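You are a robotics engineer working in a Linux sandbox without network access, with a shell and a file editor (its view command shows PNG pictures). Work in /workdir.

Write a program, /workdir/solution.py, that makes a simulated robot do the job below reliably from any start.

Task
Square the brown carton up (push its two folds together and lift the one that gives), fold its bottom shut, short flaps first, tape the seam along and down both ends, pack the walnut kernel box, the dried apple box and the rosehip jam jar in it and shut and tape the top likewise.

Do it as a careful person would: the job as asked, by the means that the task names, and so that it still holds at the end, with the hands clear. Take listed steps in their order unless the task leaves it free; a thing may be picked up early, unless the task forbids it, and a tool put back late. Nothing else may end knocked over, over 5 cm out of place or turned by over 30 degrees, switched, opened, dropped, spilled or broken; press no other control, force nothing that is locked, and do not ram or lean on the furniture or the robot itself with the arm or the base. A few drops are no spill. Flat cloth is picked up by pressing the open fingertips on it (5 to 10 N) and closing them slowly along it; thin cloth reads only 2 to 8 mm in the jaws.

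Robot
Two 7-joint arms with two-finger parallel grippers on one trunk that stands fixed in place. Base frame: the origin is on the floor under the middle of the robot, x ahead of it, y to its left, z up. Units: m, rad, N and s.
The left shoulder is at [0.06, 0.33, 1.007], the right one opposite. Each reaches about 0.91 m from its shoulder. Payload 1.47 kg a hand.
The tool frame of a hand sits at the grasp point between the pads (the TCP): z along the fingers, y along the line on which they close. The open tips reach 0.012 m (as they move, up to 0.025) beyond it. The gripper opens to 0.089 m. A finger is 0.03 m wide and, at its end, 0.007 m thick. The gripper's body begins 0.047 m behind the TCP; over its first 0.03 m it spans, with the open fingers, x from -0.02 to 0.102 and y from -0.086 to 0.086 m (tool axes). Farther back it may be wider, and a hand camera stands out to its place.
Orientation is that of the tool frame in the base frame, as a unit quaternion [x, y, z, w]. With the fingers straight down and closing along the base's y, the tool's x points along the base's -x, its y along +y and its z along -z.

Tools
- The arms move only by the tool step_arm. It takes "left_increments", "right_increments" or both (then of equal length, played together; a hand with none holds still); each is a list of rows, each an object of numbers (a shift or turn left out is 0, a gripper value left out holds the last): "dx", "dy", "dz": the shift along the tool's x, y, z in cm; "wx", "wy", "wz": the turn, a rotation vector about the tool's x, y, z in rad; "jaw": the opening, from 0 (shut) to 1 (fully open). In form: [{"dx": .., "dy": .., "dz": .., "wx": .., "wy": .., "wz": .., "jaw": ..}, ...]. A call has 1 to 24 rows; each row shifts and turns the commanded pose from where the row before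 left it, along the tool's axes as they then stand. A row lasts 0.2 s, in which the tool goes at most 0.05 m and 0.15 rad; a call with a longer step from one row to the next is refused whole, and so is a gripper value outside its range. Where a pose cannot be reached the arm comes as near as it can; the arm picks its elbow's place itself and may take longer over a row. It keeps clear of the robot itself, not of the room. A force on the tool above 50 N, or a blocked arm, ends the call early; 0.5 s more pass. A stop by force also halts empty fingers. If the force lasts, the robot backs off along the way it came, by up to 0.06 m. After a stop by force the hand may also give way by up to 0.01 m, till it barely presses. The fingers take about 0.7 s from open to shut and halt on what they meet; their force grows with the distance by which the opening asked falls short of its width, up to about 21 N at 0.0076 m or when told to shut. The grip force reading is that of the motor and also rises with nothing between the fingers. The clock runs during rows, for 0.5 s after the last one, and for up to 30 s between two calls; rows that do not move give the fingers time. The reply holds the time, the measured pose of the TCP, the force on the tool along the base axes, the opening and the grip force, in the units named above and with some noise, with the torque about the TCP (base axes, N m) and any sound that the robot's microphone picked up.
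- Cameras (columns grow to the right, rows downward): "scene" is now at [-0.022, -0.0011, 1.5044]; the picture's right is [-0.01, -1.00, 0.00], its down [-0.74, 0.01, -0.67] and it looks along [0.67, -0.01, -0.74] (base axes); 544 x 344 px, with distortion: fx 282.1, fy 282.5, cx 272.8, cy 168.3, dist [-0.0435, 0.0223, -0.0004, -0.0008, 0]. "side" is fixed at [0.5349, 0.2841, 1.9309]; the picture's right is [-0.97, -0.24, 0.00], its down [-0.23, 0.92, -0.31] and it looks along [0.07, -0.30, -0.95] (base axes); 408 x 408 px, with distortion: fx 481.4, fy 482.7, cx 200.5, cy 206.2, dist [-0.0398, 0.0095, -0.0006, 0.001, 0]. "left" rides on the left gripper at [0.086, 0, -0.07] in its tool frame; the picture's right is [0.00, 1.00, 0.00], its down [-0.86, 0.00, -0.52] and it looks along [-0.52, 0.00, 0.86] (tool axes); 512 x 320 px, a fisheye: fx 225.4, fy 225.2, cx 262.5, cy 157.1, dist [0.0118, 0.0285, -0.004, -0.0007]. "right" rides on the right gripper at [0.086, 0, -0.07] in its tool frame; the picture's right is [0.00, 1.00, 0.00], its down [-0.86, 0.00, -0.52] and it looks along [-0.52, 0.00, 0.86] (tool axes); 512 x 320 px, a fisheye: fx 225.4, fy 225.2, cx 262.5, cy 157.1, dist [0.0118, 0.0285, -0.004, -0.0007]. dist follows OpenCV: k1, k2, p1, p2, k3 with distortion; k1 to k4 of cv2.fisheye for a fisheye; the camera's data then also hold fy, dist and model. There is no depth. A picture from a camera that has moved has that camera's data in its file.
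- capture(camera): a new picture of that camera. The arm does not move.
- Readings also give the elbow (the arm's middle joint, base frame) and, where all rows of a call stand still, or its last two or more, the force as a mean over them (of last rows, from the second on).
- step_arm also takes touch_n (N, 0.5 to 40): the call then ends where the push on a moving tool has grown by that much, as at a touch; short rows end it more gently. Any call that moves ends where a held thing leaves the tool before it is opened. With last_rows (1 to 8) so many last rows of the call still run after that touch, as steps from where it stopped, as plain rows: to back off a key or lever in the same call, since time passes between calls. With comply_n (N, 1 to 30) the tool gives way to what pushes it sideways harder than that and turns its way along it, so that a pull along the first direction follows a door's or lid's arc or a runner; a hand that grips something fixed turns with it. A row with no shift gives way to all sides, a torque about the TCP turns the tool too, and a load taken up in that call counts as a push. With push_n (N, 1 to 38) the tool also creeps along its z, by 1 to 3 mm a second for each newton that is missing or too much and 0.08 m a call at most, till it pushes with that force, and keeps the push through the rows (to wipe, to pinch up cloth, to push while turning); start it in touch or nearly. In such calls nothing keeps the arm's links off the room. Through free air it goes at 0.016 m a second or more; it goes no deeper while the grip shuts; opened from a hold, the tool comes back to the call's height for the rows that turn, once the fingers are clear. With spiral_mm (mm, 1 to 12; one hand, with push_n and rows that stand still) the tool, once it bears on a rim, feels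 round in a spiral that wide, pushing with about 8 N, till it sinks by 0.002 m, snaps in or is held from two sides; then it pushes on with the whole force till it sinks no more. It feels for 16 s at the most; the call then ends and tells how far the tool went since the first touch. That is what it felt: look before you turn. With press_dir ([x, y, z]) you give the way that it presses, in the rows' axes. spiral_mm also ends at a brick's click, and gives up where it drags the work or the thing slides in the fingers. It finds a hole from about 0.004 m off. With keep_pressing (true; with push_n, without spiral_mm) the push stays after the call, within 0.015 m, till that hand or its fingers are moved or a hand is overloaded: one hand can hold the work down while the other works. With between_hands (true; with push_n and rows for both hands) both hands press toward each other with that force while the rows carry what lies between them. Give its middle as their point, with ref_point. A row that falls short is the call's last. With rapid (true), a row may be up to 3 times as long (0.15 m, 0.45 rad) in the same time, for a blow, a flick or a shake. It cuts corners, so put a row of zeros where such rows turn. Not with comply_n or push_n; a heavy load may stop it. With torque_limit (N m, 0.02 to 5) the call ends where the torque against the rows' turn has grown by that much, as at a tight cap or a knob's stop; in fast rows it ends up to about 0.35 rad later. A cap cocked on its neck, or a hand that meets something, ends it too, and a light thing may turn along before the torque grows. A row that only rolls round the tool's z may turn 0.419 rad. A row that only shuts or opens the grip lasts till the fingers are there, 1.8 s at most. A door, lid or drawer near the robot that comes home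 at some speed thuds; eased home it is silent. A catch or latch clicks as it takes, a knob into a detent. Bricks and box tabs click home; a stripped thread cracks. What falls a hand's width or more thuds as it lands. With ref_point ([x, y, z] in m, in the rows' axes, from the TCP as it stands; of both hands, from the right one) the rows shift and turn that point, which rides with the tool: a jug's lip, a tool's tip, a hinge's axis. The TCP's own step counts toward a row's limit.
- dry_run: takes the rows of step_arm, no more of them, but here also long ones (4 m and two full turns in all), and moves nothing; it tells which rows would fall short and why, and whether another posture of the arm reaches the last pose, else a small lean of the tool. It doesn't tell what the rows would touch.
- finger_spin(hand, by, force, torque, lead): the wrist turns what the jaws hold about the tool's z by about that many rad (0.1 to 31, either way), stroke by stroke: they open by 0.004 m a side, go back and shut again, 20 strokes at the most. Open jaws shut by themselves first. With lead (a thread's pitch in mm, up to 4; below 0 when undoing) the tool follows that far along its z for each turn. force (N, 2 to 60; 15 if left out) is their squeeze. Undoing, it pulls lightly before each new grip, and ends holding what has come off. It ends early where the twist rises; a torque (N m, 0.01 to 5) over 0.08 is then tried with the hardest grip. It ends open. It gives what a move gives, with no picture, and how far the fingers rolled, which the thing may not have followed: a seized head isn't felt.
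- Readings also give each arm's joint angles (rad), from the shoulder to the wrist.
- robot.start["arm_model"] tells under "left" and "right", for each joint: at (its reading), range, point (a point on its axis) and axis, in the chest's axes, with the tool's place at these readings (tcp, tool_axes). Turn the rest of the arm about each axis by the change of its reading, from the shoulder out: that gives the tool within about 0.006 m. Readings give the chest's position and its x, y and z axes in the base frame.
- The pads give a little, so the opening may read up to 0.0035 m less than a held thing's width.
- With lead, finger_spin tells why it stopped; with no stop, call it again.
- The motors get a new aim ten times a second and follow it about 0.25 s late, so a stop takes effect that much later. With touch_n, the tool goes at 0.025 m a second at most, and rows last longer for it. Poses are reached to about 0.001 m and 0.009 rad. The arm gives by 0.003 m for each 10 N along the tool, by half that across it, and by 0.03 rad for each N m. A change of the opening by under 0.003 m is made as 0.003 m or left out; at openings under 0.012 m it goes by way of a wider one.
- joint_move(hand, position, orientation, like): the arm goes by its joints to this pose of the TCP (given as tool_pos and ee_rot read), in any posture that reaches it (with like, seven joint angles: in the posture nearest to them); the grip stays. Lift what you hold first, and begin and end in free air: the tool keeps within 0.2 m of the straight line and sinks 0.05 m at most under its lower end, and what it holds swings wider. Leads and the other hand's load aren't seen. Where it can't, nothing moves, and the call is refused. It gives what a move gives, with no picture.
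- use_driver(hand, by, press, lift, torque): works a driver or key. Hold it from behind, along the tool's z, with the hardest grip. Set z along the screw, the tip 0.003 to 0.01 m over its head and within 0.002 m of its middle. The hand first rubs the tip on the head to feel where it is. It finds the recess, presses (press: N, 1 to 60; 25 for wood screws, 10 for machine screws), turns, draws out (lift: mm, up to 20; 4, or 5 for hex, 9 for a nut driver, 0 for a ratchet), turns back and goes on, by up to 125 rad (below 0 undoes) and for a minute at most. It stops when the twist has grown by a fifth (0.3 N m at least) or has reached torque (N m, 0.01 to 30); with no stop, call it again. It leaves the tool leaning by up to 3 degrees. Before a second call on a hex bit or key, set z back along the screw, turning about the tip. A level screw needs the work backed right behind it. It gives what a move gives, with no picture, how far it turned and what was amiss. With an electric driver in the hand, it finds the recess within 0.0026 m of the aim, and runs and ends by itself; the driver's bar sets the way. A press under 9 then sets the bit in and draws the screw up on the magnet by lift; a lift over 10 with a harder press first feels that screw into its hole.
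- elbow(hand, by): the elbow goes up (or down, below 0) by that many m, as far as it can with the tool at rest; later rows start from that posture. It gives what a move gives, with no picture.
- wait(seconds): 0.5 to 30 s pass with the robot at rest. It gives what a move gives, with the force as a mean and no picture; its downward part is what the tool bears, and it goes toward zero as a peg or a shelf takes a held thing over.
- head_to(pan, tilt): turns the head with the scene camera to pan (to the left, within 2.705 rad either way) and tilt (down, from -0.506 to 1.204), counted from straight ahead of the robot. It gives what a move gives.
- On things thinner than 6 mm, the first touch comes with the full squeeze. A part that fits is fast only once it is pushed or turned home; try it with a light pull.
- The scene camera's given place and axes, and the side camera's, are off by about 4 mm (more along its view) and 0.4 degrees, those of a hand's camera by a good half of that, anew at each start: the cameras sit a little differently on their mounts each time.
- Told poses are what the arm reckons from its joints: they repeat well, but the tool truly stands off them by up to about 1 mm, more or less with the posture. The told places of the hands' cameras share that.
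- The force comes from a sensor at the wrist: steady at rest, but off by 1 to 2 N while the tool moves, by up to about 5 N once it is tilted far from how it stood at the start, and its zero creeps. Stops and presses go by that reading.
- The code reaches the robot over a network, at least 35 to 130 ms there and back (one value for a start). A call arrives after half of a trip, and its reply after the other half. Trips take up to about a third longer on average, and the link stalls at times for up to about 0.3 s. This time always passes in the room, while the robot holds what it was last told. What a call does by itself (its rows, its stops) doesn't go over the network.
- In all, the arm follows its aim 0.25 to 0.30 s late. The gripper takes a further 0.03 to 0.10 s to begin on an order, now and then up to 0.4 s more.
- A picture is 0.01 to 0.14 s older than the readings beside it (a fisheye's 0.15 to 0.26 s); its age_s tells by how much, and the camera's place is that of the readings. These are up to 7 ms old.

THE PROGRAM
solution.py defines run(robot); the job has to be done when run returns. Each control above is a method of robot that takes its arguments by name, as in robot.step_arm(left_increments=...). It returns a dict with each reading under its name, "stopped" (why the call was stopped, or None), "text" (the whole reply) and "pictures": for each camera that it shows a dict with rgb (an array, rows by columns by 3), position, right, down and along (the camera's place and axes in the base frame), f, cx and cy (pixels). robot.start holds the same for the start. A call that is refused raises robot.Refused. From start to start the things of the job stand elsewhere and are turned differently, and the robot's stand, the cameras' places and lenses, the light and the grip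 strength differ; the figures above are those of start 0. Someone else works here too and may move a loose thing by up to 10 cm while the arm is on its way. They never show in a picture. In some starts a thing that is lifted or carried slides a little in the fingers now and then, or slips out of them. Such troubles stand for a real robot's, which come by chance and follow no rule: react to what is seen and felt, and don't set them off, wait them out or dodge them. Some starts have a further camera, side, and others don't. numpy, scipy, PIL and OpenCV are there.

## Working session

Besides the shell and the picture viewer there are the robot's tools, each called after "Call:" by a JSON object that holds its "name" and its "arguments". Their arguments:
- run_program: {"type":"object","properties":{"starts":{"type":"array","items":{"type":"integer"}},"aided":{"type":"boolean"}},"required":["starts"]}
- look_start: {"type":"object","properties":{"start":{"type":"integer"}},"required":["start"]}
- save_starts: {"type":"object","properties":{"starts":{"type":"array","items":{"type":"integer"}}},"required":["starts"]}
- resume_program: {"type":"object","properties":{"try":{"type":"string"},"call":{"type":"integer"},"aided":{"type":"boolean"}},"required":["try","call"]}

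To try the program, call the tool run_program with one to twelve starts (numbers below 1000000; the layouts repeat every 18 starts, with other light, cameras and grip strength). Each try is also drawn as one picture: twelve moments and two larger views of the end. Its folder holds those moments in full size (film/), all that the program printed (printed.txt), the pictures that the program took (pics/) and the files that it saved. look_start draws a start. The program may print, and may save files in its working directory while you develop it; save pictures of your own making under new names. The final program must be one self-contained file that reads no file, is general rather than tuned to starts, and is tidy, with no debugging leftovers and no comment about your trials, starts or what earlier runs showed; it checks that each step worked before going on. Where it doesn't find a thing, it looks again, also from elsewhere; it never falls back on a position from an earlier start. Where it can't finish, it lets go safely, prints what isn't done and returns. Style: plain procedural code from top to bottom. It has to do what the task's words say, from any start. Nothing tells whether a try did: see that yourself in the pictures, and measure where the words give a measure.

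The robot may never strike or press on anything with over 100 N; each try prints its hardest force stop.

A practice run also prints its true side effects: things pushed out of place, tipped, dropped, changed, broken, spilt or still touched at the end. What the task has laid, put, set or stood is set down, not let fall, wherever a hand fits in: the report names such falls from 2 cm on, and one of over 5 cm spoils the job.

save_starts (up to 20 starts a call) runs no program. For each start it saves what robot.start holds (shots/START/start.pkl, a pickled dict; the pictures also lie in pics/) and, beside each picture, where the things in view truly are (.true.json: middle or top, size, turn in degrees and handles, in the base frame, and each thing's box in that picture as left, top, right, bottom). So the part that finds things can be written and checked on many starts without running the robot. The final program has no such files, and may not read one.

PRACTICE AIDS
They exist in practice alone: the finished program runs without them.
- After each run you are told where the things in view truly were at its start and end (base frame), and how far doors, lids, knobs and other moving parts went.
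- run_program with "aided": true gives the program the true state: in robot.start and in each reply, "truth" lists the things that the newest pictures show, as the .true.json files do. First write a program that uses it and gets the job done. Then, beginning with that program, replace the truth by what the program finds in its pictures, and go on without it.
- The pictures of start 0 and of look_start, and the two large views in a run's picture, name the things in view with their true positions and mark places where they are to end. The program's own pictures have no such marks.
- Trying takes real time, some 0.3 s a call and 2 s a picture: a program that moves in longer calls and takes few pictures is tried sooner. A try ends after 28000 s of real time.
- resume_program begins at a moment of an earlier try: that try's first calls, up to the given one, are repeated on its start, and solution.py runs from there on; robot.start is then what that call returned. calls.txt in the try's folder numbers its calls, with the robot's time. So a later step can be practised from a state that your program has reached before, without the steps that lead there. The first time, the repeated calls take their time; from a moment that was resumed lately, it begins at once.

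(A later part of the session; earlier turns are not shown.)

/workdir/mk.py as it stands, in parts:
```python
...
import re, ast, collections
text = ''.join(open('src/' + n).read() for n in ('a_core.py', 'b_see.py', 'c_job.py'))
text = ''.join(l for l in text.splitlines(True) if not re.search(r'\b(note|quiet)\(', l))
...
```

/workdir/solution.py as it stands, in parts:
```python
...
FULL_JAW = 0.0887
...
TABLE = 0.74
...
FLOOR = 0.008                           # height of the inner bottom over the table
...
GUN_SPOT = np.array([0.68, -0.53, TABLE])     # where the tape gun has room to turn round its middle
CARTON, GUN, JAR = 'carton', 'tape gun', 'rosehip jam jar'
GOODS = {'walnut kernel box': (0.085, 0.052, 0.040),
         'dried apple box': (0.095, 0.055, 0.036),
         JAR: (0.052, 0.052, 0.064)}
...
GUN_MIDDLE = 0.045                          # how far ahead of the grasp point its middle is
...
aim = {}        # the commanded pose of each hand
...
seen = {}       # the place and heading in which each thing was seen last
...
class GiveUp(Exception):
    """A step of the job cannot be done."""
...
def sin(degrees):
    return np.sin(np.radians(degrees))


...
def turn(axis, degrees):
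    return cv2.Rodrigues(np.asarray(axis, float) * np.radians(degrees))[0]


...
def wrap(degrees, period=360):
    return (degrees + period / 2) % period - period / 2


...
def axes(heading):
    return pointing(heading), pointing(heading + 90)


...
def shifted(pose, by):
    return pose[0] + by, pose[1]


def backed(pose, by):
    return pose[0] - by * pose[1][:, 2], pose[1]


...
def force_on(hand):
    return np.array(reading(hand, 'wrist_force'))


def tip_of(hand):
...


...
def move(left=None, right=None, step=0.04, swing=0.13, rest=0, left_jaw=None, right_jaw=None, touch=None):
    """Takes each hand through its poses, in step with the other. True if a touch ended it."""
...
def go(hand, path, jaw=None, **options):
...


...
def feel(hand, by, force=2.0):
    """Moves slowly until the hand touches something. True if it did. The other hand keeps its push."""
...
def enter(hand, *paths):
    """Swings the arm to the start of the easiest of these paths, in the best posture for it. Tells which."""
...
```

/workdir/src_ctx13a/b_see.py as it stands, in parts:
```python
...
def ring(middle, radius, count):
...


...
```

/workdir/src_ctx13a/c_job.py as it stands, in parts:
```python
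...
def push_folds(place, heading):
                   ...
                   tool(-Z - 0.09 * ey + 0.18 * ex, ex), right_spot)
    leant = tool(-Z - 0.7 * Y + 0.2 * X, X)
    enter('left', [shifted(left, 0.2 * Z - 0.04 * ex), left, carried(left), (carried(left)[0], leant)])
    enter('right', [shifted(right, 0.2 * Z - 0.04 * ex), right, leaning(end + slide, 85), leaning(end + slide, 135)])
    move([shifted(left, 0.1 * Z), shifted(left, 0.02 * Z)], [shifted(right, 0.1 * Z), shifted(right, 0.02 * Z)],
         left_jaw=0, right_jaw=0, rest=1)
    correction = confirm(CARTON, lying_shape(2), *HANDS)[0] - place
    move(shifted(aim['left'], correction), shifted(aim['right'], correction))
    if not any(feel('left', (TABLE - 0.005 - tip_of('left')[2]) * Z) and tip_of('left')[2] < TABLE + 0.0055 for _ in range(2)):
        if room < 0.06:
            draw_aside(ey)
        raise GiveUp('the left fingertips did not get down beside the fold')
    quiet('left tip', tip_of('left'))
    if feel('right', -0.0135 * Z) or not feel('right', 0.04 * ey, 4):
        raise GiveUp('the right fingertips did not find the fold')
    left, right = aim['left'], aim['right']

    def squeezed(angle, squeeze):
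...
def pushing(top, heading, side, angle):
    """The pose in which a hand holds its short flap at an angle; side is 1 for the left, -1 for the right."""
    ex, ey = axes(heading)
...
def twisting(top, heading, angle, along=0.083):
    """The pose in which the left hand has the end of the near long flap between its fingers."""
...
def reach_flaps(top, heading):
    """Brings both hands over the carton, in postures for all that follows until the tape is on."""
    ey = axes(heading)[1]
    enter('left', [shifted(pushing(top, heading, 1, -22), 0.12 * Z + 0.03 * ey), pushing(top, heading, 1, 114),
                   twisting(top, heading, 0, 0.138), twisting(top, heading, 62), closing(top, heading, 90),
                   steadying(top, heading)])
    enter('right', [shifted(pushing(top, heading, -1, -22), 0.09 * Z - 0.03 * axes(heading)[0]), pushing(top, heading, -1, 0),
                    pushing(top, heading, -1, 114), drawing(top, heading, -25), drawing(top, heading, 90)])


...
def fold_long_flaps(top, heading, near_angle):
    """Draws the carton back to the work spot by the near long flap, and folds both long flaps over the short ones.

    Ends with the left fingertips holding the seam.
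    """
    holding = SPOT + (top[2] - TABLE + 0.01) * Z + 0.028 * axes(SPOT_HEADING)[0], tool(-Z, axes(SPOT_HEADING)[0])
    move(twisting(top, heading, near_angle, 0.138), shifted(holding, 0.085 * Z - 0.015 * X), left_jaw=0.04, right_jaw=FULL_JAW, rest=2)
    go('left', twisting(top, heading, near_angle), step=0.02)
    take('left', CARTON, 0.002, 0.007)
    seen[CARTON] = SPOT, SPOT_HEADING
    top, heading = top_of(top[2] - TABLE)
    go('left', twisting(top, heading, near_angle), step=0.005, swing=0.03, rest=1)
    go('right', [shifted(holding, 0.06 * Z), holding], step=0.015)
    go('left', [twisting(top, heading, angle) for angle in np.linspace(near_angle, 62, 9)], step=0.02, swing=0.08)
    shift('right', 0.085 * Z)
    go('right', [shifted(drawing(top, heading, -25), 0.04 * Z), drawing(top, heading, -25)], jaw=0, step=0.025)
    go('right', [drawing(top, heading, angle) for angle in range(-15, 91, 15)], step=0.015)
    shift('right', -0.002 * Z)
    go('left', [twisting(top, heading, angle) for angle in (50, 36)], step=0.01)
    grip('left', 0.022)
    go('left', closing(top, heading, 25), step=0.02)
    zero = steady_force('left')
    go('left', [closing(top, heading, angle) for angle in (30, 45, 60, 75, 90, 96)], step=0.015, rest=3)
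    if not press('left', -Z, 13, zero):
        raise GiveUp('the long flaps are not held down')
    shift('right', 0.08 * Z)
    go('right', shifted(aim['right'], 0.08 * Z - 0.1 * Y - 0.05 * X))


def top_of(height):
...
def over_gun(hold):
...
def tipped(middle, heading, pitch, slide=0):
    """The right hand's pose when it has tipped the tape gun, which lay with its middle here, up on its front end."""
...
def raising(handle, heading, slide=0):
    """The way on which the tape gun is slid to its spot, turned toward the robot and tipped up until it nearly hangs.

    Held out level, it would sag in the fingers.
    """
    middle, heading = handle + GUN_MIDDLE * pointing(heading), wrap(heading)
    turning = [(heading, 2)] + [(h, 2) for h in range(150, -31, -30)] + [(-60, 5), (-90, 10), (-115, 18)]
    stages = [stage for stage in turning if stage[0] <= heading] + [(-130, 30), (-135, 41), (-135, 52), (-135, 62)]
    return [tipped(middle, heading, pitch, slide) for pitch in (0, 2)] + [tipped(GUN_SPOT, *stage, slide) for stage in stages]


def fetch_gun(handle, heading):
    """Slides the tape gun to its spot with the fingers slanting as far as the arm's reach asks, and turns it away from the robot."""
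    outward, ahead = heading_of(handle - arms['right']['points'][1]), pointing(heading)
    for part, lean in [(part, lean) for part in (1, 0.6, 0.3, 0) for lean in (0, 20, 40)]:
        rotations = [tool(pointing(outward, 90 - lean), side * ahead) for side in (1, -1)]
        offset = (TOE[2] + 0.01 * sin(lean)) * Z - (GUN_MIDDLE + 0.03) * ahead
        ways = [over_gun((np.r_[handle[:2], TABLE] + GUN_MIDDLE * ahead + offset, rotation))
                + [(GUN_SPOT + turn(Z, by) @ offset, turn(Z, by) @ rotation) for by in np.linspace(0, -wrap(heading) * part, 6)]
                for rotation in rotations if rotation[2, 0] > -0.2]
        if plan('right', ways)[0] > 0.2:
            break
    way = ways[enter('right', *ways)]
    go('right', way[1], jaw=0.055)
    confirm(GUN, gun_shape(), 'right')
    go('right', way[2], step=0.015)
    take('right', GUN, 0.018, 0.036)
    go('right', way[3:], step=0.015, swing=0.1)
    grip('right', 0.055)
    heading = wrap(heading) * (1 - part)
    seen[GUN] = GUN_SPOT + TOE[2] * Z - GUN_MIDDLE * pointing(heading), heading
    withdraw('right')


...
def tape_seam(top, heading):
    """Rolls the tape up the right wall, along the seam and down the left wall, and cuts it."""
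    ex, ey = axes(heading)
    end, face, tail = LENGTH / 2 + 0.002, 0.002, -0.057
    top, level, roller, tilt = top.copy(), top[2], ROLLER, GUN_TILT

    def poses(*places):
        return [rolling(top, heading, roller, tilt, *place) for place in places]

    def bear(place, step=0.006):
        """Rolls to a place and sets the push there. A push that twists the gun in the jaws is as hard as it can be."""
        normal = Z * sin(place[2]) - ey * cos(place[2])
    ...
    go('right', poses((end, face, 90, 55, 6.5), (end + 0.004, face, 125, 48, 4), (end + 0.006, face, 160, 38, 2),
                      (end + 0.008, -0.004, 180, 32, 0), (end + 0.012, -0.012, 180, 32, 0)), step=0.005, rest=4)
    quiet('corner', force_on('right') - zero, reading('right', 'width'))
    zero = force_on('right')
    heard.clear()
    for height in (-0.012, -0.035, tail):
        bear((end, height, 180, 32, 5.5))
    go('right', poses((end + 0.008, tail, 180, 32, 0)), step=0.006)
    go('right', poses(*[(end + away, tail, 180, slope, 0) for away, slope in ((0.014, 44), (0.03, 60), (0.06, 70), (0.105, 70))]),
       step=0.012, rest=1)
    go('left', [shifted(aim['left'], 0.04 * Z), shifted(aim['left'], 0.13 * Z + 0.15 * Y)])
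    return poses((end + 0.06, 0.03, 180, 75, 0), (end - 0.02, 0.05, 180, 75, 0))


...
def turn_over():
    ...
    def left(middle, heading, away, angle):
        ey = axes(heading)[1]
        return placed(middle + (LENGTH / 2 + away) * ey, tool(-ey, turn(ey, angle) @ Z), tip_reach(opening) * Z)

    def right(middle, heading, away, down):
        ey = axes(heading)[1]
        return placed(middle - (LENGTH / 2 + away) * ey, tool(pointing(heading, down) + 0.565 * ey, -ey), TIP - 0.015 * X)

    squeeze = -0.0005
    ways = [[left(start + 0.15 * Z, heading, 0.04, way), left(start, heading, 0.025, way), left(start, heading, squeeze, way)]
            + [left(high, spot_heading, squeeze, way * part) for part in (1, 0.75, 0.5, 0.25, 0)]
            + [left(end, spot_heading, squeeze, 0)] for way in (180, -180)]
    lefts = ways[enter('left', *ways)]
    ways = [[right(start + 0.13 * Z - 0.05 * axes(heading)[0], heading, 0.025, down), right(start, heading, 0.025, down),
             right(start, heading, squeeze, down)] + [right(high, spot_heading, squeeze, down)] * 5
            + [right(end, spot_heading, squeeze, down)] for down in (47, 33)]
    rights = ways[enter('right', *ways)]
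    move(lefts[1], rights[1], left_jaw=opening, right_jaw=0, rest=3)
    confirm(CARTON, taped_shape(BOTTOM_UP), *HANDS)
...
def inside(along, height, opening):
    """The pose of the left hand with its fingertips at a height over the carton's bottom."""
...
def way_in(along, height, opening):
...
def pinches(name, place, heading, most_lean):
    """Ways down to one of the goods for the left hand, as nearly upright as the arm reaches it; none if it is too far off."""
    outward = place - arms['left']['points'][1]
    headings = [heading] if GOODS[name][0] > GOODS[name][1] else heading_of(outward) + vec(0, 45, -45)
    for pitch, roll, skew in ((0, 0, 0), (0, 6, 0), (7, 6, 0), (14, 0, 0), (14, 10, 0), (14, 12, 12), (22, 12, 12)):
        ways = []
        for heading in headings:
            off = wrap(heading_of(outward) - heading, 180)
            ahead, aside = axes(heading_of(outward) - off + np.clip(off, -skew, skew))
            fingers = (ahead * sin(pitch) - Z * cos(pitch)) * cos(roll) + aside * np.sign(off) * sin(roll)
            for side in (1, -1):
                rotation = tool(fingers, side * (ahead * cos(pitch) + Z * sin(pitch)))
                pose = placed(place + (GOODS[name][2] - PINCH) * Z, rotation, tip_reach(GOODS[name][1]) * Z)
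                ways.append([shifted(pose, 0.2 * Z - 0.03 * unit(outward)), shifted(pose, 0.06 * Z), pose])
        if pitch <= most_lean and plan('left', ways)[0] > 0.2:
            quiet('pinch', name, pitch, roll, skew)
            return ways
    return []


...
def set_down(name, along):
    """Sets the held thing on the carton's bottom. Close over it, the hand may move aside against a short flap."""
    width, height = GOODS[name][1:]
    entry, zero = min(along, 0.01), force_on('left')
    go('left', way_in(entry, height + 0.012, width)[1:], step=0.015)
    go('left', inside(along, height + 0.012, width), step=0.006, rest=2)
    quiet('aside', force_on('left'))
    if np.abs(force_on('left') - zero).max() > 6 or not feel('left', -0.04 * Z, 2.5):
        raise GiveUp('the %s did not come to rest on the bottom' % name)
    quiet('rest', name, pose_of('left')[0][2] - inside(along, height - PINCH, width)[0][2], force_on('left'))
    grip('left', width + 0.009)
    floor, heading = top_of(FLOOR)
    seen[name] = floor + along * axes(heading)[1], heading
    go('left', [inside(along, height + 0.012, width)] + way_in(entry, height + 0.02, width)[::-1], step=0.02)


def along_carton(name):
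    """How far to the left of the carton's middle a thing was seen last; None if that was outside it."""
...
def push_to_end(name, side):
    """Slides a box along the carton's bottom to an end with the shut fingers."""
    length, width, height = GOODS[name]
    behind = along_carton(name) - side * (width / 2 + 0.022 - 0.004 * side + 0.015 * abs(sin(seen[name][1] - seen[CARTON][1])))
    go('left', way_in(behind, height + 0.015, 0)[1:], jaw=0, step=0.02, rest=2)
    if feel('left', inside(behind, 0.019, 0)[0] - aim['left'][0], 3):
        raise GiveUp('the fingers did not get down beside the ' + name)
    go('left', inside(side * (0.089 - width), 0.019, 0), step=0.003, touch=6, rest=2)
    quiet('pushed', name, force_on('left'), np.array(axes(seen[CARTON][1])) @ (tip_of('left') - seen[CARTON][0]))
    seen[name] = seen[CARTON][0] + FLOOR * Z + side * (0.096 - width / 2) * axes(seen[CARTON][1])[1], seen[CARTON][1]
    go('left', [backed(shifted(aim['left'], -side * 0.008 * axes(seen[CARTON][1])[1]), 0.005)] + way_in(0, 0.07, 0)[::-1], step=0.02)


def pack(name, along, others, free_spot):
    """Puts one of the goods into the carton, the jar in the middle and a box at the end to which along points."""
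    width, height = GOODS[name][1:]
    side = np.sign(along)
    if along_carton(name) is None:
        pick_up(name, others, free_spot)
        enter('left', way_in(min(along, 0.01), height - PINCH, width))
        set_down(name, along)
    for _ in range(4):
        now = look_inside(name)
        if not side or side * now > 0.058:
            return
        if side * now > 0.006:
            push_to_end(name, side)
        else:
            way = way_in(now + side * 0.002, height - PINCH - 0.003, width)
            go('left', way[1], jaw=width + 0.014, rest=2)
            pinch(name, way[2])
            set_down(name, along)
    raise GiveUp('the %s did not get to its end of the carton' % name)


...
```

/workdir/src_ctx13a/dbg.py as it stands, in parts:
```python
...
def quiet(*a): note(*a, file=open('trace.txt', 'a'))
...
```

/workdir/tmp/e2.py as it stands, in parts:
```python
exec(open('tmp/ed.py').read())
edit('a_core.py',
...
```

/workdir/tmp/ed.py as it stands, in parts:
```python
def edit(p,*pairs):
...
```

```bash
cd /workdir; cat >> tmp/e2.py <<'EOF'
edit('c_job.py',
("""    if not any(feel('left', (TABLE - 0.005 - tip_of('left')[2]) * Z) and tip_of('left')[2] < TABLE + 0.0055 for _ in range(2)):
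""", """    for _ in range(2):
        if feel('left', (TABLE - 0.005 - tip_of('left')[2]) * Z) and tip_of('left')[2] < TABLE + 0.0055:
            break
    else:
"""),
("""    enter('right', [shifted(pushing(top, heading, -1, -22), 0.09 * Z - 0.03 * axes(heading)[0]), pushing(top, heading, -1, 0),
""", """    enter('right', [shifted(pushing(top, heading, -1, -22), 0.09 * Z - 0.03 * ex), pushing(top, heading, -1, 0),
"""),
('''in postures for all that follows until the tape is on."""
    ey = axes(heading)[1]
''', '''in postures for all that follows until the tape is on."""
    ex, ey = axes(heading)
'''),
("""    move(twisting(top, heading, near_angle, 0.138), shifted(holding, 0.085 * Z - 0.015 * X), left_jaw=0.04, right_jaw=FULL_JAW, rest=2)
""", """    move(twisting(top, heading, near_angle, 0.138), shifted(holding, 0.085 * Z - 0.015 * X),
         left_jaw=0.04, right_jaw=FULL_JAW, rest=2)
"""),
("""    return [tipped(middle, heading, pitch, slide) for pitch in (0, 2)] + [tipped(GUN_SPOT, *stage, slide) for stage in stages]
""", """    return [tipped(middle, heading, pitch, slide) for pitch in (0, 2)] \\
        + [tipped(GUN_SPOT, *stage, slide) for stage in stages]
"""),
('''"""Slides the tape gun to its spot with the fingers slanting as far as the arm's reach asks, and turns it away from the robot."""''',
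 '''"""Slides the tape gun to its spot and turns it away from the robot. The fingers slant as far as the arm's reach asks."""'''),
("""        ways = [over_gun((np.r_[handle[:2], TABLE] + GUN_MIDDLE * ahead + offset, rotation))
                + [(GUN_SPOT + turn(Z, by) @ offset, turn(Z, by) @ rotation) for by in np.linspace(0, -wrap(heading) * part, 6)]
""", """        swings = [turn(Z, by) for by in np.linspace(0, -wrap(heading) * part, 6)]
        ways = [over_gun((np.r_[handle[:2], TABLE] + GUN_MIDDLE * ahead + offset, rotation))
                + [(GUN_SPOT + swing @ offset, swing @ rotation) for swing in swings]
"""),
("""    go('right', poses(*[(end + away, tail, 180, slope, 0) for away, slope in ((0.014, 44), (0.03, 60), (0.06, 70), (0.105, 70))]),
       step=0.012, rest=1)
""", """    cutting = (0.014, 44), (0.03, 60), (0.06, 70), (0.105, 70)
    go('right', poses(*[(end + away, tail, 180, slope, 0) for away, slope in cutting]), step=0.012, rest=1)
"""),
('''and cuts it."""
    ex, ey = axes(heading)
''', '''and cuts it. Tells the gun's way out."""
    ey = axes(heading)[1]
'''),
("""    ways = [[left(start + 0.15 * Z, heading, 0.04, way), left(start, heading, 0.025, way), left(start, heading, squeeze, way)]
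""", """    ways = [[left(start + 0.15 * Z, heading, 0.04, way)] + [left(start, heading, away, way) for away in (0.025, squeeze)]
"""),
('''"""Ways down to one of the goods for the left hand, as nearly upright as the arm reaches it; none if it is too far off."""''',
 '''"""Ways down to one of the goods for the left hand, as nearly upright as the arm allows; none if it is too far off."""'''),
(("""    length, width, height = GOODS[name]
    behind =""", """def pack(name"""),
"""    width, height = GOODS[name][1:]
    floor, heading = top_of(FLOOR)
    ey = axes(heading)[1]
    behind = along_carton(name) - side * (width / 2 + 0.022 - 0.004 * side + 0.015 * abs(sin(seen[name][1] - heading)))
    go('left', way_in(behind, height + 0.015, 0)[1:], jaw=0, step=0.02, rest=2)
    if feel('left', inside(behind, 0.019, 0)[0] - aim['left'][0], 3):
        raise GiveUp('the fingers did not get down beside the ' + name)
    go('left', inside(side * (0.089 - width), 0.019, 0), step=0.003, touch=6, rest=2)
    quiet('pushed', name, force_on('left'), np.array(axes(seen[CARTON][1])) @ (tip_of('left') - seen[CARTON][0]))
    seen[name] = floor + side * (0.096 - width / 2) * ey, heading
    go('left', [backed(shifted(aim['left'], -side * 0.008 * ey), 0.005)] + way_in(0, 0.07, 0)[::-1], step=0.02)


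"""))
EOF
python3 tmp/e2.py && python3 mk.py; awk 'length>126{print NR": "$0}' solution.py; python3 -c "
import solution"
```

```text
1723 lines; longest 129 ; over 130: 0
864:     paint = [(point, colour) for radius, colour in ((0.031, 'blue'), (0.045, 'orange')) for point in ring(0 * Z, radius, 12)[1:]]
```

```bash
cd /workdir; cat > tmp/e3.py <<'EOF'
exec(open('tmp/ed.py').read())
edit('b_see.py',
("""    paint = [(point, colour) for radius, colour in ((0.031, 'blue'), (0.045, 'orange')) for point in ring(0 * Z, radius, 12)[1:]]
""", """    paint = [(point, colour) for radius, colour in ((0.031, 'blue'), (0.045, 'orange'))
             for point in ring(0 * Z, radius, 12)[1:]]
"""))
EOF
python3 tmp/e3.py && python3 mk.py; cp -r src src_ctx13b; cp solution.py tmp/clean_13b.py
```

```text
1724 lines; longest 125 ; over 130: 0
```

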